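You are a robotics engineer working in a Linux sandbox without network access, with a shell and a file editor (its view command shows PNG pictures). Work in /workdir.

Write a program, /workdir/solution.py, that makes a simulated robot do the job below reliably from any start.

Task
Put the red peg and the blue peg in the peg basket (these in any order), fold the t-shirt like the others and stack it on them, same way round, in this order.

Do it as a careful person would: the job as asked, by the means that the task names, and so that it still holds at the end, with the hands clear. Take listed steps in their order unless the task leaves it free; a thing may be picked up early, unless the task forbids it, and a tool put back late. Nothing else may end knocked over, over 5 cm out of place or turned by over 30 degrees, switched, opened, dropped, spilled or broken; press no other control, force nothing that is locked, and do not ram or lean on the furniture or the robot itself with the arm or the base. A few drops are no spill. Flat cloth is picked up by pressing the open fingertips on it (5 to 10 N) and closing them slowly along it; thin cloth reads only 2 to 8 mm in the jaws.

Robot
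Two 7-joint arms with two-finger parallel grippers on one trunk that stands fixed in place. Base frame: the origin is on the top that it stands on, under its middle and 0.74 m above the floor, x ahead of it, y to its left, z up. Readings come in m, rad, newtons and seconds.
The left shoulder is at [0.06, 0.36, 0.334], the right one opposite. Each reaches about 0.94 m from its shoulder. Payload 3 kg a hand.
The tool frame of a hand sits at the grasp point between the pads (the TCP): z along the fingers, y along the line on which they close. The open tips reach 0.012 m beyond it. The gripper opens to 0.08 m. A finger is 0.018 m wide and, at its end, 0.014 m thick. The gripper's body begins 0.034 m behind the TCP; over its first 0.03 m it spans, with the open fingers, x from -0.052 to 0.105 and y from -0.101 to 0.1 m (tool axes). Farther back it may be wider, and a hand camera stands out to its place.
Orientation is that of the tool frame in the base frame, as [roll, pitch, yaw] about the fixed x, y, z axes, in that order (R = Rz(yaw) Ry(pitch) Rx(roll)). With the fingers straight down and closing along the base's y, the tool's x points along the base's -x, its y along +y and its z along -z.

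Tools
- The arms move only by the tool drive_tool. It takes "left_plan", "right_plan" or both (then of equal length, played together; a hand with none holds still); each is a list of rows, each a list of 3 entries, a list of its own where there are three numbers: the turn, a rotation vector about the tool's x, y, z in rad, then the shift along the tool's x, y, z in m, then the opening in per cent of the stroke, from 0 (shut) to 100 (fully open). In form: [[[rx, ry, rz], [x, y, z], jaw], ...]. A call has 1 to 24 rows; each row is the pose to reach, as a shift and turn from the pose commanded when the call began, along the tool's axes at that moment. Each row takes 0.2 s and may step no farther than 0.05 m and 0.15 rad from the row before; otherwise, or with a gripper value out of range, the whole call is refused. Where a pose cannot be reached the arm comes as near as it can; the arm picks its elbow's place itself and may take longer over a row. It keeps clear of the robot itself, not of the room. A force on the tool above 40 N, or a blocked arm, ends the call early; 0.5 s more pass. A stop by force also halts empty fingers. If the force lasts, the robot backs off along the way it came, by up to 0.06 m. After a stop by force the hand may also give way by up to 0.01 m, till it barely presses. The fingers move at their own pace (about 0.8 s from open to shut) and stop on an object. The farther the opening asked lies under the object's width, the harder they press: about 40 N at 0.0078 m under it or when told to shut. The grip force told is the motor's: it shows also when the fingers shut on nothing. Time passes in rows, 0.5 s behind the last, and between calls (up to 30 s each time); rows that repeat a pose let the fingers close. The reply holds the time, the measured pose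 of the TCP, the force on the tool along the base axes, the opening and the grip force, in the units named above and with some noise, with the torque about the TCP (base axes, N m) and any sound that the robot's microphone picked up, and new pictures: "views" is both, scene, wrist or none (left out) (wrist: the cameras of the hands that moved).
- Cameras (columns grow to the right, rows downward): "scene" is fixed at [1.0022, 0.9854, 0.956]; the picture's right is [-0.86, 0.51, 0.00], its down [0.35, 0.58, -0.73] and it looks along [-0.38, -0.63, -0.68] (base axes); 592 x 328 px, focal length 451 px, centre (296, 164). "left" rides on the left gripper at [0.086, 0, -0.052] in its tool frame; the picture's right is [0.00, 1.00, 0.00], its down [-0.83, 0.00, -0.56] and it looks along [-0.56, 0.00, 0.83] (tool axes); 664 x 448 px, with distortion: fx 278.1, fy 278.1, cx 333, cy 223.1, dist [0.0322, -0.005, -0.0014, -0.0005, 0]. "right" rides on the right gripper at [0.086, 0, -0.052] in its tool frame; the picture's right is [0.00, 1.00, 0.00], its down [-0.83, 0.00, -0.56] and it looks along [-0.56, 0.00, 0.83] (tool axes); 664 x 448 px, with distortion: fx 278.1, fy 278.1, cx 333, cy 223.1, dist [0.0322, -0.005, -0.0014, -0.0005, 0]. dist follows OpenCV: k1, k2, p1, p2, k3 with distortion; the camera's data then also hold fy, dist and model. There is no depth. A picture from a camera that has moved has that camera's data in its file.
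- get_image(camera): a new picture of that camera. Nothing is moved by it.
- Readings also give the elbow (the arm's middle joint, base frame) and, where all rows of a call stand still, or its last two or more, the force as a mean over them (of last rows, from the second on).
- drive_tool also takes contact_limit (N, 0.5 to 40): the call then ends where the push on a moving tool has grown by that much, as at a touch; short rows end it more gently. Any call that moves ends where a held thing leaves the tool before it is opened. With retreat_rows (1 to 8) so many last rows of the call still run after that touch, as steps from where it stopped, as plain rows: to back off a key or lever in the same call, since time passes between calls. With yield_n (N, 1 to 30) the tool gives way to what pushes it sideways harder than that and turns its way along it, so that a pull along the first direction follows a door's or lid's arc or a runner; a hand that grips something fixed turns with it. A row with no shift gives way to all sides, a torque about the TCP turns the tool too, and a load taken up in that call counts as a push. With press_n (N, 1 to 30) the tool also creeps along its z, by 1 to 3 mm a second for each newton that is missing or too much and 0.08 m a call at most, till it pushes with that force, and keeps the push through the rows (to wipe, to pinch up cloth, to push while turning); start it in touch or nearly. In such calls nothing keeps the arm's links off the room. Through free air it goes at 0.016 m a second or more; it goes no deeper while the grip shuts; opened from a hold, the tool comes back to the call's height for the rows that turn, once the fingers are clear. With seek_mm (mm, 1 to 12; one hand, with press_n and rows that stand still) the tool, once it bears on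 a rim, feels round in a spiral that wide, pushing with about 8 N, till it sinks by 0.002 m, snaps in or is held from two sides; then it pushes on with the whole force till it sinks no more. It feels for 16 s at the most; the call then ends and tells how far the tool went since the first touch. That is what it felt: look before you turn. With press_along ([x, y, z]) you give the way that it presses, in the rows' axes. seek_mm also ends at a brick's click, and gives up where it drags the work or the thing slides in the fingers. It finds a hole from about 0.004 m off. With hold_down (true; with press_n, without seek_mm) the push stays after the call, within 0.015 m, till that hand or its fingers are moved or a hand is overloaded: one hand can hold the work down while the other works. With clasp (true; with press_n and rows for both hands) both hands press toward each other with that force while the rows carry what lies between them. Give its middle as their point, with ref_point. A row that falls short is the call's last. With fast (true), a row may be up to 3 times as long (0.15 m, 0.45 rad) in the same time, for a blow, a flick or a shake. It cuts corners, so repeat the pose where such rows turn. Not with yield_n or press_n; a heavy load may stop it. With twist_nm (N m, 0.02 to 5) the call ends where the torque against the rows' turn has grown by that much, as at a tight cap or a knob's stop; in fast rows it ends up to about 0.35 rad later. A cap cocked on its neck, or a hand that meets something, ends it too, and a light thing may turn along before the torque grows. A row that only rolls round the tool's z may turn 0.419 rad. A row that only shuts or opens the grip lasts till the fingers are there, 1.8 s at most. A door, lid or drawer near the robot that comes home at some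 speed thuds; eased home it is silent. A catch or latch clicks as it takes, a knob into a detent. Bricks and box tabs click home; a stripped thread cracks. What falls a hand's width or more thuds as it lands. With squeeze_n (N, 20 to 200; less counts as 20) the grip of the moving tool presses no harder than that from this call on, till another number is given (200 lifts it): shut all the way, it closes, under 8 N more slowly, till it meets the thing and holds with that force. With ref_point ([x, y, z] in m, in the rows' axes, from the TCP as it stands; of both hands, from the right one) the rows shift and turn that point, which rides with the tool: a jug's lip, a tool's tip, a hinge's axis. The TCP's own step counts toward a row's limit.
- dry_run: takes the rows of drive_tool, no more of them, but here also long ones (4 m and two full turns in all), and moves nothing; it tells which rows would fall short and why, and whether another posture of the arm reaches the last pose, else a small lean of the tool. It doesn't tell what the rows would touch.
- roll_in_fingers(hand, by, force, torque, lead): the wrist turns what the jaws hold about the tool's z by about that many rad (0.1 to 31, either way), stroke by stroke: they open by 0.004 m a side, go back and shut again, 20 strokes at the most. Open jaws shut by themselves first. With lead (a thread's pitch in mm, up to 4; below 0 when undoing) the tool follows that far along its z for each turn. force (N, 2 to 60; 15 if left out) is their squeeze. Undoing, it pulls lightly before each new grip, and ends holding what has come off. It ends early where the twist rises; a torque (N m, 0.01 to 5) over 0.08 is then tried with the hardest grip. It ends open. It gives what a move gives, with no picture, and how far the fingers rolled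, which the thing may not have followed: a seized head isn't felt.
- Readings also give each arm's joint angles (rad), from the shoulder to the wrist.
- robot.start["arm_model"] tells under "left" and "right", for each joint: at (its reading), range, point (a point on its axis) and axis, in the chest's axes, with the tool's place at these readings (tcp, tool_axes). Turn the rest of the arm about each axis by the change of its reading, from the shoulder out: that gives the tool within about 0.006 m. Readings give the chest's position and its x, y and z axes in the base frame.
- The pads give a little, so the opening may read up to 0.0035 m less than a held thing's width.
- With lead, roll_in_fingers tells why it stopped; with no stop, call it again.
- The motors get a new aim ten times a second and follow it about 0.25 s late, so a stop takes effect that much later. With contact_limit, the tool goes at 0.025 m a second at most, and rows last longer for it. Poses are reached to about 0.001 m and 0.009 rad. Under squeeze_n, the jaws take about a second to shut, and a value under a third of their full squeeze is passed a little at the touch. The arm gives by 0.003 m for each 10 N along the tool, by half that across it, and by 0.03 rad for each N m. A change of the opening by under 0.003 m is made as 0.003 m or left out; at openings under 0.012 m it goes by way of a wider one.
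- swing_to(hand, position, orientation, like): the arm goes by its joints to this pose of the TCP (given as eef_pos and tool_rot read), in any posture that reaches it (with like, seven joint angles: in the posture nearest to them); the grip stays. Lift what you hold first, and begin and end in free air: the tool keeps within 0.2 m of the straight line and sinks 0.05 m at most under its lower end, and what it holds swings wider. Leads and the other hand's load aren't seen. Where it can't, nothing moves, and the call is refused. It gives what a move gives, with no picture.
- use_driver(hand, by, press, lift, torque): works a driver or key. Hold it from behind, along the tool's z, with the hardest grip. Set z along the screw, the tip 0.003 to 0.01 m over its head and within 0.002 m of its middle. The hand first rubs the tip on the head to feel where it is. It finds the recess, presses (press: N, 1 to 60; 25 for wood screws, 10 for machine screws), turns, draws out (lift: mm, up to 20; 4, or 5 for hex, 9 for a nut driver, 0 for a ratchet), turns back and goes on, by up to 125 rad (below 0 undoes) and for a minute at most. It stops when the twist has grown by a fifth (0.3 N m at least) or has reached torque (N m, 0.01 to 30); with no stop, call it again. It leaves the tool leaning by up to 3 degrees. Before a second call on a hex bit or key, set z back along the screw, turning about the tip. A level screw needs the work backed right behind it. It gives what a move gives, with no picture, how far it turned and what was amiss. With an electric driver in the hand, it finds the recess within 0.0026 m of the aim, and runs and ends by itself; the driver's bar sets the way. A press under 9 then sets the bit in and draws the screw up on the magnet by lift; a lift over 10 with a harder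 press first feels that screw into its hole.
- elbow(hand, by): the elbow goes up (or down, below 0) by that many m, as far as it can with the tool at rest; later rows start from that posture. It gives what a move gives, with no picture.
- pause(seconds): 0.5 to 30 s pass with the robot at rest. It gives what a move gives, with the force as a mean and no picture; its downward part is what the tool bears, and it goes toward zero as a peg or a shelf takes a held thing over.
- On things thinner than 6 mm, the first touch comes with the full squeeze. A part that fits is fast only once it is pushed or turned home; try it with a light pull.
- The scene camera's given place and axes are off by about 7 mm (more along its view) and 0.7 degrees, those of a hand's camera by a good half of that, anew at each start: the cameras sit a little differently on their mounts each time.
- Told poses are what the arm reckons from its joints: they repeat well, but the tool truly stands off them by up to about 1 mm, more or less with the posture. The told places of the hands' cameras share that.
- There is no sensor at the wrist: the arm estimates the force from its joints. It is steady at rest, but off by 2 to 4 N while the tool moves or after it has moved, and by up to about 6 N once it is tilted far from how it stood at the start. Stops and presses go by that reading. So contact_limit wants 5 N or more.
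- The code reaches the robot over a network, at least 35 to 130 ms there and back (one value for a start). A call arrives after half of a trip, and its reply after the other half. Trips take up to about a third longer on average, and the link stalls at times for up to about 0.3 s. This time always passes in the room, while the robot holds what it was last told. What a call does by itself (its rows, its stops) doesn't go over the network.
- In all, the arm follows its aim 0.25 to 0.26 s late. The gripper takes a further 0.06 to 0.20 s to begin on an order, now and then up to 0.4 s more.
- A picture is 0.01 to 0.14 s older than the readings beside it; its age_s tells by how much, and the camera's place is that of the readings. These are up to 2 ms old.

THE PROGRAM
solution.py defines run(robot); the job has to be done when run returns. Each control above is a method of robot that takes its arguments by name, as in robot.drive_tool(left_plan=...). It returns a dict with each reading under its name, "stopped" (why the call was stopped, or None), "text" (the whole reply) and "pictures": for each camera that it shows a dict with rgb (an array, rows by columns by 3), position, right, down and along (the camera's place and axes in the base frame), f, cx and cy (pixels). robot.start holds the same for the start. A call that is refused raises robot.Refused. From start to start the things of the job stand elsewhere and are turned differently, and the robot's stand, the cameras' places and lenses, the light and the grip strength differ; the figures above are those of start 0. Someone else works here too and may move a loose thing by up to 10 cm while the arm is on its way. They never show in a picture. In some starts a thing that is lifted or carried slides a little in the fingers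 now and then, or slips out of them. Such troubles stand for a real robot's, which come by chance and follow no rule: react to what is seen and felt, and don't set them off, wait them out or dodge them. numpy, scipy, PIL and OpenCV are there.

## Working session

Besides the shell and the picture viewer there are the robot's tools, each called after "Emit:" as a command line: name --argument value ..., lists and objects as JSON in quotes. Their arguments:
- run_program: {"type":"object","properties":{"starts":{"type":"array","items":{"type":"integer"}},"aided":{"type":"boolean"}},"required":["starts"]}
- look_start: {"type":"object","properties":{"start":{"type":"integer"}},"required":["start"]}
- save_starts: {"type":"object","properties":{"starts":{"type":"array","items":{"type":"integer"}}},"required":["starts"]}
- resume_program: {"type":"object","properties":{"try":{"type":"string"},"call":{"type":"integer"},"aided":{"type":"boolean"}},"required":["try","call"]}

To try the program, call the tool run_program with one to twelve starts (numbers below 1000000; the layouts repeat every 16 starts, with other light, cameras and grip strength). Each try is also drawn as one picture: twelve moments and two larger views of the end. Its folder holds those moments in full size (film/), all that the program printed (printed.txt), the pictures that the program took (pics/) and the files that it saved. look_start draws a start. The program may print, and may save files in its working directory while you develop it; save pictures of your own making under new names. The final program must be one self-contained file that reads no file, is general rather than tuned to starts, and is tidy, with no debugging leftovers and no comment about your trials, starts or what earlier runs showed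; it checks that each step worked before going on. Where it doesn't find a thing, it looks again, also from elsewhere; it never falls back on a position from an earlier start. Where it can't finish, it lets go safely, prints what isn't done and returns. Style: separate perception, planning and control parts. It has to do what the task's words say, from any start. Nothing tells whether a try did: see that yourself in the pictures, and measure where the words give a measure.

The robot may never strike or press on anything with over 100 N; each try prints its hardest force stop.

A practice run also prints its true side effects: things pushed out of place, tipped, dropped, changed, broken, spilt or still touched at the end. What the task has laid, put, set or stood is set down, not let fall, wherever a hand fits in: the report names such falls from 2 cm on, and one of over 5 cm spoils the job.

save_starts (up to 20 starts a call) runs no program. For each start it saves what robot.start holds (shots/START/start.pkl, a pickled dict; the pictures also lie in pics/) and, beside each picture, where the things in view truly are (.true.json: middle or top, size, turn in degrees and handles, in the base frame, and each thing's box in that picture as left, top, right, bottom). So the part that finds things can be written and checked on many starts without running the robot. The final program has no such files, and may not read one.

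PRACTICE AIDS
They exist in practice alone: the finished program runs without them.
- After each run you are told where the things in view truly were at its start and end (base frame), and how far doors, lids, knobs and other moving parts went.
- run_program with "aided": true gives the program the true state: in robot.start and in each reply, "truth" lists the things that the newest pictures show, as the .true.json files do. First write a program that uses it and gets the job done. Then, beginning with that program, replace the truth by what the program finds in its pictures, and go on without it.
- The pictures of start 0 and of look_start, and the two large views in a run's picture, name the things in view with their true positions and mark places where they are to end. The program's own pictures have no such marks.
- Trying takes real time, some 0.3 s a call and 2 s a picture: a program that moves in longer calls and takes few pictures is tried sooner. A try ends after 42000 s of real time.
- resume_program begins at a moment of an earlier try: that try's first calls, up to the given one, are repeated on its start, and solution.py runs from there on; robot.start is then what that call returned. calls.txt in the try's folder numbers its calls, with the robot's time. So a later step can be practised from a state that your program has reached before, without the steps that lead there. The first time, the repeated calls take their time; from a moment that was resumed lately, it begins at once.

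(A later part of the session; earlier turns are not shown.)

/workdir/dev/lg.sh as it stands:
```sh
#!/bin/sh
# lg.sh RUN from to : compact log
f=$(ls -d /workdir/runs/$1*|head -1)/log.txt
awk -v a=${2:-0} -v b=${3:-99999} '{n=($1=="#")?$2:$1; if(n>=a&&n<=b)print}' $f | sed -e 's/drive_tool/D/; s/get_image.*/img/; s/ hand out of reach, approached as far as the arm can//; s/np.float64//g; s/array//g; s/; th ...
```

```bash
cd /workdir; ls runs/029_start52; ls runs/029_start52/pics | tail -24; sh dev/lg.sh 029_start52 112 200 230
```

```text
calls.txt
film
film.png
log.txt
pics
printed.txt
solution.py
179_left.json
179_left.png
193_left.json
193_left.png
195_left.json
195_left.png
198_left.json
198_left.png
212_left.json
212_left.png
223_scene.json
223_scene.png
225_scene.json
225_scene.png
227_scene.json
227_scene.png
229_scene.json
229_scene.png
231_scene.json
231_scene.png
236_left.json
236_left.png
238_left.json
238_left.png
112 D t=215.4 l:[0.605,-0.422,0.024] y0.01 o3.6 F[0,-2,1] q[0.4,0.9,-0.0,1.5,0.0,0.7,1.1] r:[0.293,-0.423,0.024] y0.01 o4.8 F[1,0,0] q[0.7,0.5,-0.1,2.3,0.1,0.3,-0.4]
113 D t=216.4 l:[0.605,-0.422,0.024] y0.01 o29.7 F[0,-2,1] q[0.4,0.9,-0.0,1.5,0.0,0.7,1.1] r:[0.293,-0.423,0.024] y0.01 o29.7 F[1,-1,0] q[0.7,0.5,-0.1,2.3,0.1,0.3,-0.4]
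114 D t=221.2 l:[0.461,-0.314,0.46] y-1.57 o79.9 F[-1,1,1] q[0.4,0.4,0.2,1.1,-0.2,2.2,-0.2] r:[0.032,-0.659,0.301] y-0.78 o79.9 F[0,-1,0] q[0.3,-0.3,-0.5,2.5,-0.2,1.0,-0.0]
115 img
# 115 look hem 1 3 0
# 115 misfit 0.042 area 0.163 length 0.547 None
# 115 placed True Frame(origin=([ 0.44923863, -0.44793803]), angle=(1.5834728411335082)) uneven 0.01 up False
# 115 flat
# 115 edges [[-0.173, 0.173], [-0.175, 0.171], [-0.213, 0.241]]
# 115 side 1 left cuff [0.341 0.242] ((-1.56), ([0., 0.]))
116 D t=224.7 l:[0.683,-0.106,0.042] y-1.56 o27.9 F[0,0,3] q[-0.1,0.4,-0.0,2.4,0.1,0.3,-0.9] r:[0.032,-0.659,0.301] y-0.78 o79.9 F[1,-2,2] q[0.3,-0.3,-0.5,2.5,-0.2,1.0,-0.0]
117 D t=225.9 l:[0.683,-0.104,0.025] y-1.56 o27.9 F[0,-1,2] q[-0.0,0.5,-0.1,2.4,0.1,0.3,-0.9] r:[0.032,-0.659,0.301] y-0.78 o79.9 F[1,-1,2] q[0.3,-0.3,-0.5,2.5,-0.2,1.0,-0.0]
118 D t=226.7 l:[0.683,-0.104,0.019] y-1.56 o27.9 F[3,0,1] q[-0.0,0.5,-0.0,2.4,0.1,0.3,-0.9] r:[0.032,-0.659,0.301] y-0.78 o79.9 F[1,-1,2] q[0.3,-0.3,-0.5,2.5,-0.2,1.0,-0.0]
119 D t=227.4 l:[0.683,-0.104,0.016] y-1.56 o28.0 F[0,-1,1] q[-0.0,0.5,-0.0,2.4,0.1,0.3,-0.9] r:[0.032,-0.659,0.301] y-0.78 o79.9 F[1,-2,2] q[0.3,-0.3,-0.5,2.5,-0.2,1.0,-0.0]
120 D t=228.2 l:[0.683,-0.105,0.014] y-1.56 o28.1 F[2,0,8] q[-0.0,0.5,-0.0,2.4,0.1,0.3,-0.9] r:[0.032,-0.659,0.301] y-0.78 o79.9 F[1,-1,2] q[0.3,-0.3,-0.5,2.5,-0.2,1.0,-0.0]
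121 D t=229.4 l:[0.683,-0.105,0.014] y-1.56 o2.7 F[1,0,6] q[-0.0,0.5,-0.0,2.4,0.1,0.3,-0.9] r:[0.032,-0.659,0.301] y-0.78 o79.9 F[1,-1,2] q[0.3,-0.3,-0.5,2.5,-0.2,1.0,-0.0]
122 D t=231.8 l:[0.445,-0.106,0.022] y-1.56 o2.7 F[1,1,2] q[0.3,0.3,-0.0,2.8,-0.0,0.0,-0.4] r:[0.032,-0.659,0.301] y-0.78 o79.9 F[1,-2,1] q[0.3,-0.3,-0.5,2.5,-0.2,1.0,-0.0]
123 D t=232.8 l:[0.445,-0.106,0.02] y-1.56 o15.5 F[0,0,0] q[0.3,0.3,-0.0,2.8,-0.0,0.0,-0.4] r:[0.032,-0.659,0.301] y-0.78 o79.9 F[1,-2,1] q[0.3,-0.3,-0.5,2.5,-0.2,1.0,-0.0]
124 D t=236.5 l:[0.46,-0.312,0.459] y-1.57 o79.5 F[-2,0,2] q[0.4,0.4,0.2,1.1,-0.2,2.2,-0.2] r:[0.029,-0.66,0.3] y-0.78 o79.9 F[1,0,0] q[0.3,-0.3,-0.5,2.5,-0.2,1.0,-0.1]
125 img
# 125 edges [[-0.172, 0.132], [-0.175, 0.113], [-0.215, 0.105]]
# 125 side 1 left corner [0.029 0.139] ((-1.56), ([0., 0.]))
126 D t=239.6 l:[0.584,-0.418,0.043] y-1.55 o28.3 F[1,-1,1] q[0.3,0.8,0.1,1.6,-0.1,0.7,-0.3] r:[0.029,-0.66,0.3] y-0.78 o79.9 F[1,0,0] q[0.3,-0.3,-0.5,2.5,-0.2,1.0,-0.1]
127 D t=240.8 l:[0.584,-0.417,0.024] y-1.56 o28.3 F[0,3,2] q[0.3,0.9,0.1,1.6,-0.1,0.7,-0.4] r:[0.029,-0.66,0.3] y-0.78 o79.9 F[1,0,0] q[0.3,-0.3,-0.5,2.5,-0.2,1.0,-0.1]
128 D t=241.7 l:[0.584,-0.417,0.02] y-1.56 o28.4 F[2,-1,3] q[0.3,0.9,0.1,1.6,-0.1,0.7,-0.4] r:[0.029,-0.661,0.3] y-0.78 o79.9 F[1,0,0] q[0.3,-0.3,-0.5,2.5,-0.2,1.0,-0.1]
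129 D t=242.5 l:[0.584,-0.418,0.018] y-1.55 o28.4 F[-1,0,6] q[0.3,0.9,0.1,1.6,-0.1,0.7,-0.3] r:[0.029,-0.66,0.3] y-0.78 o79.9 F[1,0,0] q[0.3,-0.3,-0.5,2.5,-0.2,1.0,-0.1]
130 D t=243.3 l:[0.584,-0.419,0.017] y-1.56 o28.6 F[-2,2,12] q[0.3,0.9,0.1,1.6,-0.1,0.7,-0.4] r:[0.029,-0.66,0.3] y-0.78 o79.9 F[1,0,0] q[0.3,-0.3,-0.5,2.5,-0.2,1.0,-0.1]
131 D t=245.5 l:[0.585,-0.419,0.017] y-1.55 o4.8 F[0,0,13] q[0.3,0.9,0.1,1.6,-0.1,0.7,-0.3] r:[0.029,-0.66,0.3] y-0.78 o79.9 F[1,0,0] q[0.3,-0.3,-0.5,2.5,-0.2,1.0,-0.1]
132 D t=247.0 l:[0.507,-0.421,0.019] y-1.56 o4.6 F[3,2,4] q[0.4,0.8,0.1,1.7,-0.1,0.6,-0.2] r:[0.029,-0.66,0.3] y-0.78 o79.9 F[1,0,0] q[0.3,-0.3,-0.5,2.5,-0.2,1.0,-0.1]
133 D t=249.0 l:[0.508,-0.421,0.02] y-1.56 o15.5 F[2,1,2] q[0.4,0.8,0.1,1.7,-0.1,0.6,-0.2] r:[0.029,-0.66,0.3] y-0.78 o79.9 F[1,0,0] q[0.3,-0.3,-0.5,2.5,-0.2,1.0,-0.1]
134 D t=252.5 l:[0.456,-0.313,0.455] y-1.57 o79.4 F[-2,2,1] q[0.5,0.4,0.1,1.1,-0.2,2.2,-0.2] r:[0.03,-0.66,0.3] y-0.79 o79.9 F[0,-1,1] q[0.3,-0.3,-0.5,2.5,-0.2,1.0,-0.1]
135 img
# 135 edges [[-0.169, 0.098], [-0.174, 0.106], [-0.213, 0.111]]
# 135 edges [[-0.169, 0.098], [-0.174, 0.106], [-0.213, 0.111]]
# 135 side -1 left cuff [ 0.329 -0.211] ((-1.56), ([ 0.  , -0.15]))
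# 135 side -1 right corner [ 0.033 -0.169] ((1.58), ([-0.,  0.]))
136 D t=259.6 l:[0.239,-0.122,0.044] y-1.56 o27.9 F[2,2,1] q[1.4,0.3,-0.6,2.9,-0.8,-0.2,0.9] r:[0.284,-0.417,0.042] y1.59 o28.4 F[2,0,1] q[0.7,0.5,-0.2,2.3,0.2,0.4,-2.0]
137 D t=260.8 l:[0.238,-0.122,0.025] y-1.56 o27.9 F[3,1,2] q[1.4,0.4,-0.6,2.9,-0.8,-0.3,0.9] r:[0.284,-0.417,0.025] y1.59 o28.4 F[1,-1,1] q[0.7,0.5,-0.2,2.3,0.2,0.3,-2.0]
138 D t=261.6 l:[0.237,-0.123,0.02] y-1.56 o27.9 F[0,-1,4] q[1.4,0.4,-0.6,2.8,-0.8,-0.3,0.9] r:[0.283,-0.418,0.019] y1.59 o28.4 F[1,-1,2] q[0.7,0.5,-0.1,2.3,0.2,0.3,-2.0]
139 D t=262.3 l:[0.238,-0.122,0.018] y-1.55 o27.7 F[2,0,4] q[1.4,0.4,-0.6,2.8,-0.8,-0.3,0.9] r:[0.285,-0.417,0.016] y1.58 o28.4 F[1,0,1] q[0.7,0.5,-0.1,2.3,0.2,0.3,-2.0]
140 D t=263.1 l:[0.238,-0.122,0.017] y-1.56 o27.7 F[1,-1,12] q[1.4,0.4,-0.6,2.9,-0.7,-0.3,0.9] r:[0.285,-0.418,0.015] y1.59 o28.4 F[0,0,7] q[0.7,0.5,-0.1,2.3,0.2,0.3,-2.0]
141 D t=264.3 l:[0.237,-0.123,0.019] y-1.56 o3.2 F[3,0,7] q[1.4,0.4,-0.6,2.9,-0.7,-0.3,0.9] r:[0.284,-0.418,0.015] y1.59 o2.5 F[2,-1,4] q[0.7,0.5,-0.1,2.3,0.2,0.3,-2.0]
142 D t=266.5 l:[0.414,-0.119,0.019] y-1.56 o3.2 F[1,0,13] q[0.6,0.4,-0.3,2.8,-0.9,-0.3,0.4] r:[0.39,-0.425,0.021] y1.59 o2.5 F[0,-1,2] q[0.7,0.7,-0.2,1.9,0.2,0.5,-1.9]
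143 D t=268.8 l:[0.414,-0.119,0.021] y-1.55 o16.0 F[3,1,0] q[0.6,0.4,-0.3,2.8,-0.9,-0.3,0.4] r:[0.39,-0.424,0.02] y1.59 o16.4 F[1,0,2] q[0.7,0.7,-0.2,1.9,0.2,0.5,-1.9]
144 D t=276.4 l:[0.46,-0.31,0.454] y-1.57 o79.9 F[-2,0,0] q[-1.9,-0.6,2.0,1.2,0.2,2.2,-0.6] r:[0.03,-0.66,0.3] y-0.78 o79.7 F[2,-1,1] q[0.4,-0.3,-0.6,2.5,-0.2,1.0,-0.0]
145 swing_to t=281.0 l:[0.46,-0.311,0.459] y-1.57 o79.9 F[-1,3,2] q[0.4,0.4,0.2,1.1,-0.2,2.2,-0.2] r:[0.03,-0.66,0.3] y-0.78 o79.7 F[2,-2,1] q[0.4,-0.3,-0.6,2.5,-0.2,1.0,-0.0]
146 img
# 146 edges [[-0.107, 0.101], [-0.107, 0.106], [-0.103, 0.107]]
147 D t=286.2 l:[0.525,-0.45,0.044] y-3.09 o39.9 F[1,0,2] q[0.1,1.0,0.5,1.4,-0.6,1.0,-1.5] r:[0.368,-0.461,0.045] y0.06 o39.6 F[1,-1,1] q[0.7,0.6,-0.2,2.0,0.3,0.6,-0.6]
148 D t=287.4 l:[0.523,-0.45,0.026] y-3.09 o39.9 F[0,1,2] q[0.0,1.0,0.5,1.4,-0.6,0.9,-1.5] r:[0.367,-0.458,0.025] y0.06 o39.6 F[0,-1,0] q[0.7,0.7,-0.2,2.0,0.4,0.6,-0.6]
149 D t=288.2 l:[0.523,-0.45,0.02] y-3.08 o39.9 F[2,-1,3] q[0.0,1.0,0.6,1.4,-0.6,1.0,-1.5] r:[0.368,-0.459,0.021] y0.06 o39.6 F[1,-1,1] q[0.7,0.7,-0.2,2.0,0.4,0.6,-0.6]
150 D t=288.9 l:[0.523,-0.45,0.017] y-3.09 o40.0 F[0,1,2] q[0.0,1.1,0.6,1.4,-0.7,0.9,-1.5] r:[0.368,-0.46,0.018] y0.06 o39.8 F[1,0,2] q[0.7,0.7,-0.2,1.9,0.4,0.6,-0.6]
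151 D t=289.7 l:[0.524,-0.45,0.016] y-3.09 o40.0 F[2,0,7] q[0.0,1.1,0.6,1.4,-0.6,0.9,-1.5] r:[0.367,-0.459,0.015] y0.06 o39.6 F[2,0,6] q[0.7,0.7,-0.2,1.9,0.4,0.5,-0.6]
152 D t=290.9 l:[0.523,-0.451,0.016] y-3.08 o3.2 F[1,0,6] q[0.0,1.1,0.6,1.4,-0.6,0.9,-1.5] r:[0.367,-0.459,0.017] y0.06 o4.1 F[0,1,8] q[0.7,0.7,-0.2,1.9,0.4,0.6,-0.6]
153 D t=293.3 l:[0.526,-0.519,0.017] y-3.08 o3.1 F[1,1,0] q[0.0,1.3,0.8,1.1,-0.9,1.0,-1.5] r:[0.367,-0.528,0.016] y0.05 o3.6 F[0,0,0] q[0.7,0.8,-0.2,1.9,0.3,0.5,-0.6]
154 D t=297.9 l:[0.526,-0.111,0.032] y-3.08 o3.1 F[2,-1,2] q[-0.9,0.6,0.8,2.6,-1.2,0.4,-1.3] r:[0.369,-0.114,0.033] y0.06 o3.5 F[1,-1,2] q[1.2,0.7,-0.1,2.0,0.2,0.5,0.1]
155 D t=298.9 l:[0.526,-0.111,0.032] y-3.08 o16.1 F[2,-1,2] q[-0.9,0.6,0.8,2.6,-1.2,0.4,-1.3] r:[0.369,-0.114,0.033] y0.06 o15.5 F[1,-1,2] q[1.2,0.7,-0.1,2.0,0.2,0.5,0.1]
156 D t=303.1 l:[0.46,-0.313,0.458] y-1.58 o79.7 F[-1,1,0] q[-1.9,-0.7,2.0,1.1,0.3,2.2,-0.6] r:[0.028,-0.659,0.301] y-0.79 o79.9 F[1,0,0] q[0.6,-0.4,-0.8,2.5,-0.4,1.0,0.1]
157 swing_to t=307.6 l:[0.46,-0.312,0.459] y-1.57 o79.7 F[-1,1,0] q[0.4,0.4,0.2,1.1,-0.2,2.2,-0.2] r:[0.029,-0.659,0.301] y-0.79 o79.9 F[2,0,0] q[0.6,-0.4,-0.8,2.5,-0.4,1.0,0.1]
158 swing_to t=309.5 l:[0.46,-0.312,0.459] y-1.57 o79.7 F[-1,1,0] q[0.4,0.4,0.2,1.1,-0.2,2.2,-0.2] r:[0.03,-0.66,0.3] y-0.78 o79.9 F[1,-2,1] q[-0.1,-0.3,-0.1,2.5,-0.0,1.0,-0.2]
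159 img
# 159 bundle (Frame(origin=([ 0.43800497, -0.19231834]), angle=(1.5707565125366)), (0.23136381021926286), (0.25197528906999966)) 0.877
160 D t=312.8 l:[0.14,-0.292,0.359] y-1.57 o79.7 F[0,1,0] q[0.7,0.3,0.4,1.6,0.1,1.9,0.3] r:[0.03,-0.66,0.3] y-0.78 o79.9 F[1,-2,1] q[-0.1,-0.3,-0.1,2.5,-0.0,1.0,-0.2]
161 img
162 D t=316.0 l:[0.458,-0.312,0.459] y-1.57 o79.7 F[0,0,1] q[0.4,0.4,0.2,1.1,-0.2,2.2,-0.2] r:[0.03,-0.66,0.3] y-0.78 o79.9 F[1,-2,1] q[-0.1,-0.3,-0.1,2.5,-0.0,1.0,-0.2]
163 img
164 D t=321.3 l:[0.53,-0.297,0.045] y-3.11 o39.8 F[0,2,1] q[0.0,0.6,0.3,2.1,-0.4,0.7,-1.7] r:[0.36,-0.303,0.044] y0.03 o40.0 F[1,-1,2] q[0.5,0.6,0.3,2.1,-0.0,0.5,-0.1]
165 D t=322.4 l:[0.529,-0.295,0.026] y-3.10 o39.8 F[1,0,1] q[0.1,0.6,0.3,2.1,-0.4,0.6,-1.7] r:[0.359,-0.301,0.027] y0.04 o40.0 F[2,1,2] q[0.5,0.6,0.3,2.1,-0.1,0.4,-0.1]
166 D t=323.2 l:[0.529,-0.295,0.023] y-3.10 o39.8 F[1,1,2] q[0.1,0.6,0.3,2.1,-0.4,0.6,-1.7] r:[0.359,-0.301,0.022] y0.03 o40.0 F[0,1,3] q[0.5,0.6,0.3,2.1,-0.0,0.4,-0.1]
167 D t=324.0 l:[0.529,-0.295,0.019] y-3.11 o39.8 F[2,-1,8] q[0.1,0.7,0.3,2.0,-0.4,0.6,-1.7] r:[0.359,-0.301,0.019] y0.04 o40.0 F[0,-2,4] q[0.5,0.6,0.3,2.1,-0.1,0.4,-0.1]
168 D t=324.8 l:[0.529,-0.295,0.019] y-3.11 o39.8 F[2,-1,8] q[0.1,0.7,0.3,2.0,-0.4,0.6,-1.7] r:[0.359,-0.301,0.017] y0.04 o40.3 F[0,0,7] q[0.5,0.7,0.3,2.1,-0.1,0.4,-0.1]
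169 D t=326.1 l:[0.53,-0.296,0.021] y-3.11 o6.7 F[0,0,10] q[0.1,0.6,0.3,2.0,-0.4,0.6,-1.7] r:[0.36,-0.301,0.019] y0.04 o6.9 F[0,-1,12] q[0.5,0.6,0.2,2.1,-0.1,0.4,-0.1]
170 D t=329.4 l:[0.463,-0.339,0.023] y-4.09 o6.2 F[1,0,5] q[-0.3,1.0,0.8,1.8,-0.8,1.0,-2.4] r:[0.366,-0.2,0.023] y-0.95 o6.3 F[1,-1,7] q[1.3,0.7,-0.3,2.1,-0.1,0.3,1.3]
171 D t=336.3 l:[0.463,-0.339,0.024] y-4.09 o16.1 F[0,1,0] q[-0.3,1.0,0.8,1.8,-0.8,1.0,-2.4] r:[0.367,-0.199,0.026] y-0.95 o16.2 F[2,-1,2] q[1.3,0.7,-0.3,2.1,-0.1,0.3,1.3]
172 D t=338.2 l:[0.536,-0.331,0.147] y-3.62 o16.1 F[1,0,0] q[-0.5,0.6,0.9,2.0,-0.7,0.8,-2.0] r:[0.293,-0.21,0.146] y-0.47 o16.2 F[2,0,1] q[1.0,0.2,-0.1,2.4,0.0,0.6,0.6]
173 D t=342.5 l:[0.459,-0.312,0.458] y-1.57 o79.9 F[-4,0,1] q[0.1,0.5,0.7,1.1,-0.4,2.2,-0.1] r:[0.03,-0.66,0.303] y-0.78 o79.9 F[2,0,1] q[0.5,-0.4,-0.6,2.5,-0.3,1.0,0.0]
174 swing_to t=344.1 l:[0.46,-0.312,0.459] y-1.57 o79.9 F[-2,0,1] q[0.4,0.4,0.2,1.1,-0.2,2.2,-0.2] r:[0.03,-0.659,0.302] y-0.79 o79.9 F[2,-1,0] q[0.5,-0.4,-0.6,2.5,-0.3,1.0,0.0]
175 swing_to t=345.8 l:[0.46,-0.311,0.459] y-1.57 o79.9 F[-2,1,1] q[0.4,0.4,0.2,1.1,-0.2,2.2,-0.2] r:[0.03,-0.66,0.3] y-0.79 o79.9 F[1,-1,3] q[-0.1,-0.3,-0.1,2.5,-0.0,1.0,-0.2]
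176 img
# 176 askew (Frame(origin=([ 0.46891332, -0.20408711]), angle=(0.7723823630438496)), (0.24041650221575686), (0.2569477172724597))
177 D t=347.0 l:[0.46,-0.313,0.458] y-1.57 o79.9 F[-2,0,0] q[0.4,0.4,0.2,1.1,-0.2,2.2,-0.2] r:[0.03,-0.66,0.3] y-0.78 o79.9 F[1,-1,2] q[-0.1,-0.3,-0.1,2.5,-0.0,1.0,-0.2]
178 D t=352.4 l:[0.338,-0.184,0.101] y-1.07 o39.9 F[1,1,2] q[0.3,0.1,0.2,2.8,-1.1,0.1,1.3] r:[0.449,-0.388,0.098] y2.07 o40.0 F[2,0,1] q[0.4,0.8,0.2,1.6,0.0,1.0,-2.3]
179 D t=353.9 l:[0.334,-0.224,0.046] y-0.81 o39.9 F[1,0,0] q[0.4,0.3,0.2,2.5,-1.2,0.3,1.7] r:[0.452,-0.348,0.047] y2.33 o40.0 F[1,0,2] q[0.4,0.8,0.3,1.6,0.1,0.8,-2.5]
180 D t=355.1 l:[0.334,-0.223,0.029] y-0.82 o39.9 F[2,1,2] q[0.4,0.4,0.2,2.5,-1.2,0.3,1.8] r:[0.452,-0.349,0.029] y2.33 o40.0 F[1,-1,1] q[0.4,0.9,0.3,1.6,0.0,0.8,-2.5]
181 D t=355.9 l:[0.335,-0.223,0.024] y-0.82 o39.9 F[2,-1,1] q[0.5,0.4,0.2,2.5,-1.3,0.3,1.8] r:[0.451,-0.349,0.024] y2.32 o40.0 F[1,0,2] q[0.4,0.9,0.3,1.6,0.0,0.8,-2.5]
182 D t=356.8 l:[0.334,-0.223,0.02] y-0.82 o40.0 F[1,1,3] q[0.5,0.4,0.2,2.5,-1.3,0.3,1.8] r:[0.452,-0.348,0.02] y2.32 o40.0 F[2,-2,3] q[0.4,0.9,0.3,1.6,0.0,0.8,-2.5]
183 D t=357.6 l:[0.334,-0.223,0.018] y-0.82 o40.2 F[1,2,8] q[0.5,0.4,0.2,2.5,-1.3,0.3,1.8] r:[0.452,-0.349,0.018] y2.32 o40.0 F[0,1,8] q[0.4,0.9,0.3,1.6,0.0,0.8,-2.5]
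184 D t=358.8 l:[0.335,-0.223,0.02] y-0.81 o6.2 F[0,2,11] q[0.5,0.4,0.2,2.5,-1.3,0.3,1.8] r:[0.453,-0.349,0.02] y2.32 o7.3 F[1,2,10] q[0.4,0.9,0.3,1.6,0.0,0.8,-2.5]
185 D t=362.3 l:[0.463,-0.147,0.317] y-1.84 o5.7 F[2,-1,0] q[0.4,-0.6,-0.1,2.7,0.1,0.8,-0.8] r:[0.417,-0.313,0.316] y1.31 o6.3 F[2,0,1] q[0.5,0.2,0.2,1.8,0.2,1.1,-1.5]
186 D t=366.0 l:[0.214,-0.191,0.339] y-3.14 o5.5 F[1,1,-1] q[1.0,-0.3,-0.2,2.4,0.5,1.2,-1.8] r:[0.044,-0.192,0.34] y-0.01 o6.0 F[3,1,0] q[0.6,-0.8,0.4,2.6,0.3,1.5,0.0]
187 D t=367.8 l:[0.146,-0.157,0.296] y-3.15 o5.5 F[-2,-2,0] q[1.1,-0.3,-0.1,2.5,0.5,1.3,-1.7] r:[-0.026,-0.157,0.295] y0.00 o6.0 F[3,1,1] q[0.7,-1.0,0.5,2.8,0.5,1.5,0.1]
188 D t=370.0 l:[0.146,-0.296,0.154] y-3.14 o5.5 F[-1,-2,0] q[1.0,0.3,-0.2,2.2,1.3,1.1,-2.5] r:[-0.025,-0.298,0.156] y-0.00 o6.0 F[3,3,1] q[0.4,-0.4,0.5,2.9,0.2,1.2,-0.1]
189 D t=373.3 l:[0.147,-0.387,0.075] y-3.14 o5.7 F[-5,0,3] q[0.6,0.8,0.3,1.6,0.2,1.2,-1.6] r:[-0.027,-0.386,0.075] y-0.00 o6.9 F[0,2,8] q[0.1,-0.0,0.1,2.9,0.2,0.8,-0.8]
190 D t=376.1 l:[0.147,-0.388,0.076] y-3.14 o15.7 F[-2,1,1] q[0.6,0.8,0.3,1.6,0.2,1.2,-1.6] r:[-0.027,-0.385,0.076] y0.00 o8.5 F[3,0,1] q[0.1,-0.0,0.1,2.9,0.2,0.8,-0.8]
191 D t=377.3 l:[0.166,-0.408,0.116] y-3.14 o15.5 F[-2,3,-1] q[0.6,0.8,0.3,1.5,0.2,1.3,-1.6] r:[-0.008,-0.407,0.114] y0.00 o15.5 F[2,-1,1] q[0.1,-0.1,0.1,2.9,0.2,1.0,-0.7]
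192 D t=380.8 l:[0.46,-0.313,0.459] y-1.57 o79.9 F[-3,0,2] q[0.6,0.4,-0.0,1.1,-0.2,2.2,-0.3] r:[0.031,-0.659,0.301] y-0.79 o79.9 F[1,0,1] q[-0.2,-0.3,-0.0,2.5,-0.0,1.0,-0.2]
193 D t=383.6 l:[0.088,-0.313,0.332] y-1.57 o79.9 F[-1,1,0] q[1.0,0.4,0.2,1.4,0.1,1.8,0.3] r:[0.03,-0.659,0.301] y-0.79 o79.9 F[1,-1,0] q[-0.2,-0.3,-0.0,2.5,-0.0,1.0,-0.2] | left: row 10 (row 10: the arm would meet the other arm; 
194 img
# 194 stacked (([0.01596609, 0.01480732]), (0.020390733680653486))
195 D t=387.2 l:[0.261,-0.302,0.16] y-3.15 o79.9 F[2,0,1] q[0.6,0.2,0.2,2.3,0.3,0.6,-1.8] r:[0.031,-0.659,0.301] y-0.79 o79.9 F[1,-1,1] q[-0.2,-0.3,-0.0,2.5,-0.0,1.0,-0.2]
196 img
197 D t=391.0 l:[0.459,-0.311,0.458] y-1.56 o79.9 F[-1,0,1] q[0.6,0.4,-0.1,1.1,-0.1,2.2,-0.3] r:[0.03,-0.66,0.3] y-0.79 o79.9 F[1,0,2] q[-0.2,-0.3,-0.0,2.5,-0.0,1.0,-0.2]
```

```bash
cd /workdir && cat dev/seq.py dev/stk.py dev/lib.py dev/km.py dev/kin.py; cat /tmp/k3.py
```

```text
exec(open('/workdir/dev/lib.py').read())
# seq.py RUN:from-to ... : survey pictures (top view) labelled by call number;  env BOX,RES,COLS
box=eval(os.environ.get('BOX','(0.12,0.8,-0.5,0.1)')); res=float(os.environ.get('RES',0.0028)); out=[]
for arg in sys.argv[1:]:
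    r,rng=(arg.split(':')+['0-9999'])[:2]; a,b=map(int,rng.split('-'))
    d=glob.glob('/workdir/runs/%s*'%r)[0]
    calls=[int(l.split()[0]) for l in open(d+'/log.txt') if 'get_image' in l and l[0]!='#']
    files=[f for f in sorted(glob.glob(d+'/pics/*left.png')) if not os.path.basename(f).startswith('000_')]
    files=files[len(files)-len(calls):]
    for n,f in zip(calls,files):
        p=load(f); e=BASE_TO_TABLE@p['position']
        if a<=n<=b and abs(e[0]-0.46)<0.03 and e[2]>0.5:
            c=Canvas(p,box=box,res=res); c.text(f"{os.path.basename(d)[9:]}@{n}"); out.append(c.im)
sheet(out,int(os.environ.get('COLS',6)),'/workdir/view/'+os.environ.get('O','a')+'.png')
exec(open('/workdir/dev/lib.py').read())
# stk.py RUN... : last survey picture with a shirt, scene pictures, top views of the pile
out=[]
for r in sys.argv[1:]:
  for d in sorted(glob.glob('/workdir/runs/%s*'%r)):
    d=os.path.basename(d); row=[]
    for f in sorted(glob.glob(f'/workdir/runs/{d}/pics/*.png'))[1:]:
        if 'scene' in f: row.append(cv2.resize(np.array(Image.open(f).convert('RGB'))[20:190,170:370],None,fx=1.6,fy=1.6)); continue
        if 'left' not in f: continue
        p=load(f); e=BASE_TO_TABLE@p['position']
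        if abs(e[0]-0.46)<0.02: c=Canvas(p,box=(-0.1,0.72,-0.45,0.0),res=0.0026,z=0.03); c.text(d+os.path.basename(f)[:3]); row.append(c.im)
        elif e[0]<0.25 and e[2]>0.3 and row: c=Canvas(p,box=(e[0]-0.2,e[0]+0.16,e[1]-0.18,e[1]+0.19),res=0.0011,z=0.06); row.append(c.im)
        elif e[2]<0.3: row.append(cv2.resize(p['rgb'][:330,130:530],None,fx=0.8,fy=0.8))
    out+=row[-int(os.environ.get('N',8)):]
sheet(out,4,'/workdir/view/a.png')
import sys,glob,os,time; sys.path.insert(0,'/workdir/dev')
import vis; from vis import load,sheet,topuv,json
from PIL import Image
def log(*a): pass
exec(''.join(open(f).read() for f in sorted(glob.glob('/workdir/src/[abc]_*.py'))))
def lefts(run): return [x for x in sorted(glob.glob(f'/workdir/runs/{run}/pics/*left.png')) if not os.path.basename(x).startswith('000_')]
def truth(s):
    T={}
    for f in glob.glob(f'/workdir/shots/{s%16}/pics/*.true.json'):
        for t in json.load(open(f))['things']:
            if 'centre' in t and (t['name'] not in T or t['centre'][2]>T[t['name']]['centre'][2]): T[t['name']]=dict(t,uv=(BASE_TO_TABLE@t['centre'])[:2])
    return T
class Canvas:
    def __init__(s,pic,box=(0.1,0.86,-0.52,0.18),res=0.002,z=0.004):
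        s.box,s.res=box,res; s.im=topuv(pic,*box,res=res,z=z,grid=False)
    def px(s,p): p=np.asarray(p); return np.stack([(p[...,0]-s.box[0])/s.res,(s.box[3]-p[...,1])/s.res],-1).round().astype(np.int32)
    def line(s,pts,c=(0,255,255),closed=False): cv2.polylines(s.im,[s.px(np.array(pts))],closed,c,1)
    def dot(s,p,c=(255,0,0)): cv2.circle(s.im,tuple(int(x) for x in s.px(p)),3,c,-1)
    def text(s,t,row=0): cv2.putText(s.im,t,(3,14+14*row),0,0.45,(255,255,255),1)
# kinematic mock with canned pictures
import sys,re,os,glob,traceback; sys.path.insert(0,'/workdir/dev'); from kin import *; import kin
from vis import load
os.makedirs('/tmp/mock',exist_ok=True); os.chdir('/tmp/mock'); open('log.txt','w').close()
exec(open('/workdir/solution.py').read())
def pic(run,n):
    calls=[int(l.split()[0]) for l in open(f'/workdir/runs/{run}/log.txt') if 'get_image' in l]
    n=[x for x in sorted(int(os.path.basename(f)[:3]) for f in glob.glob(f'/workdir/runs/{run}/pics/*.png')) if x][calls.index(n)]
    p=load(sorted(glob.glob(f'/workdir/runs/{run}/pics/{n:03d}_left.png'))[0]); return {k:(np.array(v) if isinstance(v,list) else v) for k,v in p.items()}
def lefts(run): return [int(os.path.basename(x)[:3]) for x in sorted(glob.glob(f'/workdir/runs/{run}/pics/*left.png'))]
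class R(kin.Robot):
    seq=[]
    def get_image(s,camera):
        if camera!='left': return s.sync()
        return dict(s.sync(),pictures={'left':s.seq.pop(0) if len(s.seq)>1 else s.seq[0]})
def fresh(*pics):
    r=R({}); r.seq=list(pics)
    for h in HANDS:
        a=r.arm[h]; pose=HOMES[h][0]; a.q=a.ik(np.array(HOMES[h][1]),BASE_TO_TABLE.T@pose.point,BASE_TO_TABLE.T@pose.axes(),{},100)
    r.start.update(r.sync()); r.start['pictures']={'left':pics[0]}; open('log.txt','w').close(); return r
def report(r):
    for h in HANDS:
        Q=np.array([t[1] for t in r.trace if t[0]==h]); E=[t[2] for t in r.trace if t[0]==h]
        print(h,'min',Q.min(0).round(2),'max',Q.max(0).round(2),'err %.3f'%max(E))
    r.trace.clear()
def notes(): os.system('grep "^#" log.txt | cut -c1-200')
import pickle, numpy as np
from scipy.spatial.transform import Rotation as Ro
START=pickle.load(open('/workdir/shots/10/start.pkl','rb'))
def rot(ax,t):
    K=np.array([[0,-ax[2],ax[1]],[ax[2],0,-ax[0]],[-ax[1],ax[0],0]]); return np.eye(3)+np.sin(t)*K+(1-np.cos(t))*K@K
class Arm:
    def __init__(s,h):
        m=START['arm_model'][h]; s.at=np.array(m['at']); s.rng=np.array(m['range']); s.P=np.array(m['point'])+[0,0,0.3341]
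        s.A=np.array(m['axis']); s.A/=np.linalg.norm(s.A,axis=1)[:,None]; s.tcp=np.array(m['tcp'])+[0,0,0.3341]
        s.R0=Ro.from_matrix(np.array(m['tool_axes']).T).as_matrix(); s.q=s.at.copy()
    def fk(s,q):
        R=np.eye(3); t=np.zeros(3); P=[];A=[]
        for i in range(7):
            P.append(R@s.P[i]+t); A.append(R@s.A[i]); r=rot(s.A[i],q[i]-s.at[i]); t=R@(s.P[i]-r@s.P[i])+t; R=R@r
        p=R@s.tcp+t; P=np.array(P);A=np.array(A)
        return p,R@s.R0,np.vstack([np.cross(A,p-P).T,A.T]),P
    def ik(s,q,p,R,par,its=30):
        q=q.copy(); q0=q.copy(); W=np.array(par.get('w',[1]*7),float)
        for k in range(its):
            pp,RR,J,_=s.fk(q); e=np.r_[p-pp,Ro.from_matrix(R@RR.T).as_rotvec()]
            if np.abs(e).max()<1e-4 and k>=par.get('min',0): break
            Jw=J/W; Jp=Jw.T@np.linalg.inv(J@Jw.T+par.get('d',1e-4)*np.eye(6)); dq=Jp@e
            if par.get('k'):
                dq+=(np.eye(7)-Jp@J)@(par['k']*(par['ref'](s,q0)-q))
            dq*=min(1,0.2/np.abs(dq).max()); q=np.clip(q+dq,s.rng[:,0],s.rng[:,1])
        return q
class Robot:
    class Refused(Exception): pass
    def __init__(s,par={}):
        s.arm={h:Arm(h) for h in ('left','right')}; s.par=par; s.st={k:v for k,v in START.items() if k!='pictures'}; s.start=dict(START); s.trace=[]
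    def sync(s):
        for h,a in s.arm.items():
            p,R,_,P=a.fk(a.q); s.st[h+'_eef_pos']=p.tolist(); s.st[h+'_tool_rot']=Ro.from_matrix(R).as_euler('xyz').tolist(); s.st[h+'_joint angles']=a.q.tolist(); s.st[h+'_elbow']=P[3].tolist()
        return dict(s.st,stopped=None,text='')
    def drive_tool(s,left_plan=None,right_plan=None,**k):
        for h,plan in (('left',left_plan),('right',right_plan)):
            if plan is None: continue
            a=s.arm[h]; p0,R0,_,_=a.fk(a.q)
            for r,p,j in plan:
                goal=p0+R0@p; a.q=a.ik(a.q,goal,R0@Ro.from_rotvec(r).as_matrix(),s.par); f=a.fk(a.q); s.trace.append((h,a.q.copy(),np.linalg.norm(f[0]-goal),f[3]))
            s.st[h+'_opening']=max(j*0.0008,0.003)
        return s.sync()
    def swing_to(s,hand,position,orientation,like):
        a=s.arm[hand]; a.q=a.ik(np.array(like),np.array(position),Ro.from_euler('xyz',orientation).as_matrix(),{},100); return s.sync()
    def elbow(s,**k): return s.sync()
    def pause(s,**k): return s.sync()
import sys,re,os; sys.path.insert(0,'/workdir/dev'); from kin import *
os.makedirs('/tmp/mock',exist_ok=True); os.chdir('/tmp/mock')
exec(open('/workdir/solution.py').read())
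relay = vec(0.42, -0.275); along = direction(ASKEW + np.pi / 2); angle = ASKEW + np.pi + 0.06; span = 0.16
def go(u,v,deg):
    r=Robot({}); 
    for h in HANDS:
        a=r.arm[h]; pose=HOMES[h][0]; a.q=a.ik(np.array(HOMES[h][1]),BASE_TO_TABLE.T@pose.point,BASE_TO_TABLE.T@pose.axes(),{},100)
    r.start.update(r.sync()); arms=Arms(r); open('log.txt','w').close()
    pile = Frame(vec(u, v), np.radians(deg)); grips = pair_at(relay, angle, span, 0.022, SPLAY, 0.13 * along)
    try:
      arms.move(paths_through([pair_at(relay, 1.0, 0.3, 0.2, SPLAY), pair_at(relay, angle - 0.25, span + 0.06, 0.1, SPLAY), pair_at(relay, angle, span, 0.06, SPLAY), grips]))
      r.trace.clear()
      for leg in way_to_pile(pile, grips, along): arms.move(paths_through(leg), step=0.032)
    except Setback as s: print(s)
    QL=np.array([t[1] for t in r.trace if t[0]=='left']); QR=np.array([t[1] for t in r.trace if t[0]=='right'])
    W=sum(way_to_pile(pile, grips, along),[])[4:]; print(round(grip_shift(pile),3),end=" ")
    print(u,v,deg,'L q2min %.2f q3 %.2f q6min %.2f | R q4max %.2f q3 %.2f q2min %.2f'%(QL[:,1].min(),abs(QL[:,2]).max(),QL[8:,5].min(),QR[:,3].max(),abs(QR[:,2]).max(),QR[:,1].min()),
      ' '.join('%.1f,%.1f/%.1f,%.1f'%tuple(x for h in HANDS for x in (-w[h].lean@pile.across,w[h].lean@pile.along)) for w in W).replace('-0.0','0').replace('0.','.'), 'mast %.3f'%min(mast_gap(w['right']) for w in W))
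for p in ((.131,-.261,81),(.115,-.27,103),(.093,-.249,84),(.034,-.256,65),(.075,-.268,90),(.068,-.245,65),(.113,-.24,94),(.127,-.268,66),(.06,-.24,105),(.036,-.245,85),(.04,-.28,68),(.04,-.27,105)): go(*p)
```

```bash
cd /workdir && N=8 python3 dev/stk.py 029_start52 && python3 -c "
from PIL import Image
im=Image.open('view/a.png'); print(im.size)"
```

```text
(1312, 674)
```

View /workdir/view/a.png

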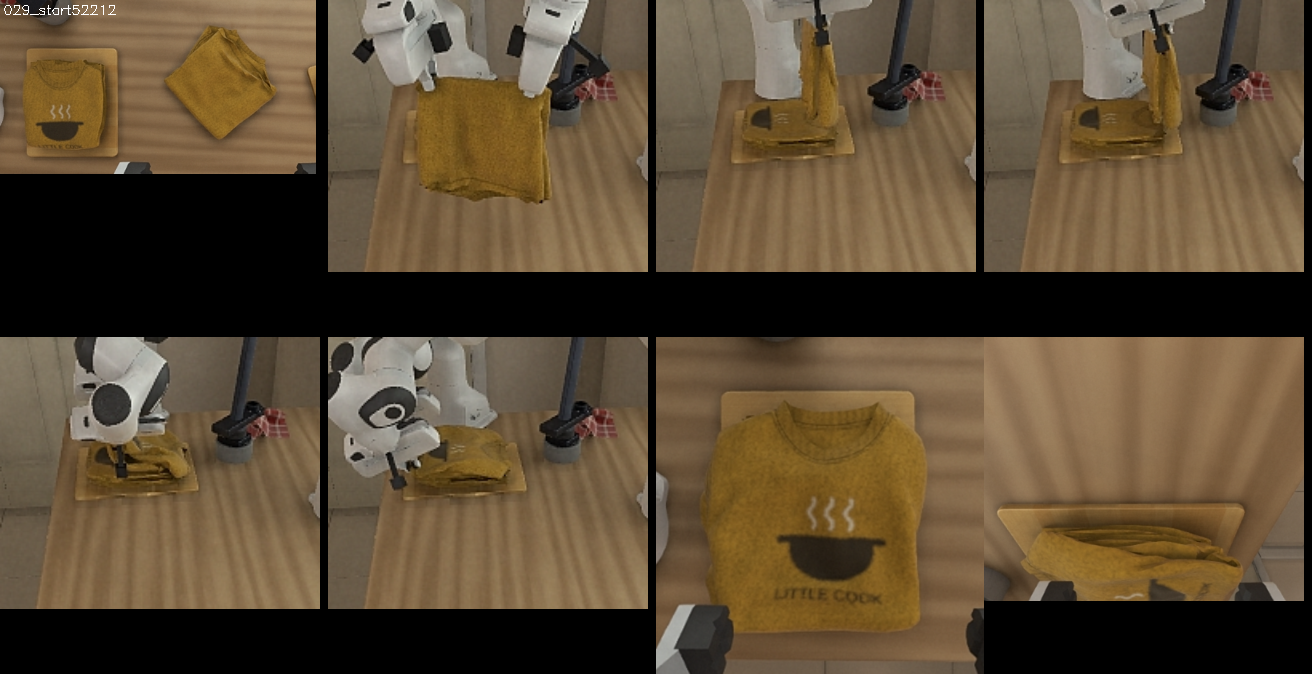

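```bash
cd /workdir && BOX='(0.26,0.66,-0.5,0.06)' RES=0.0016 COLS=6 python3 dev/seq.py 029_start48:177-207 029_start52:146-176 029_start54:305-333 029_start58:160-190 && python3 -c "
from PIL import Image
im=Image.open('view/a.png'); print(im.size)"
```

```text
(1500, 1050)
```

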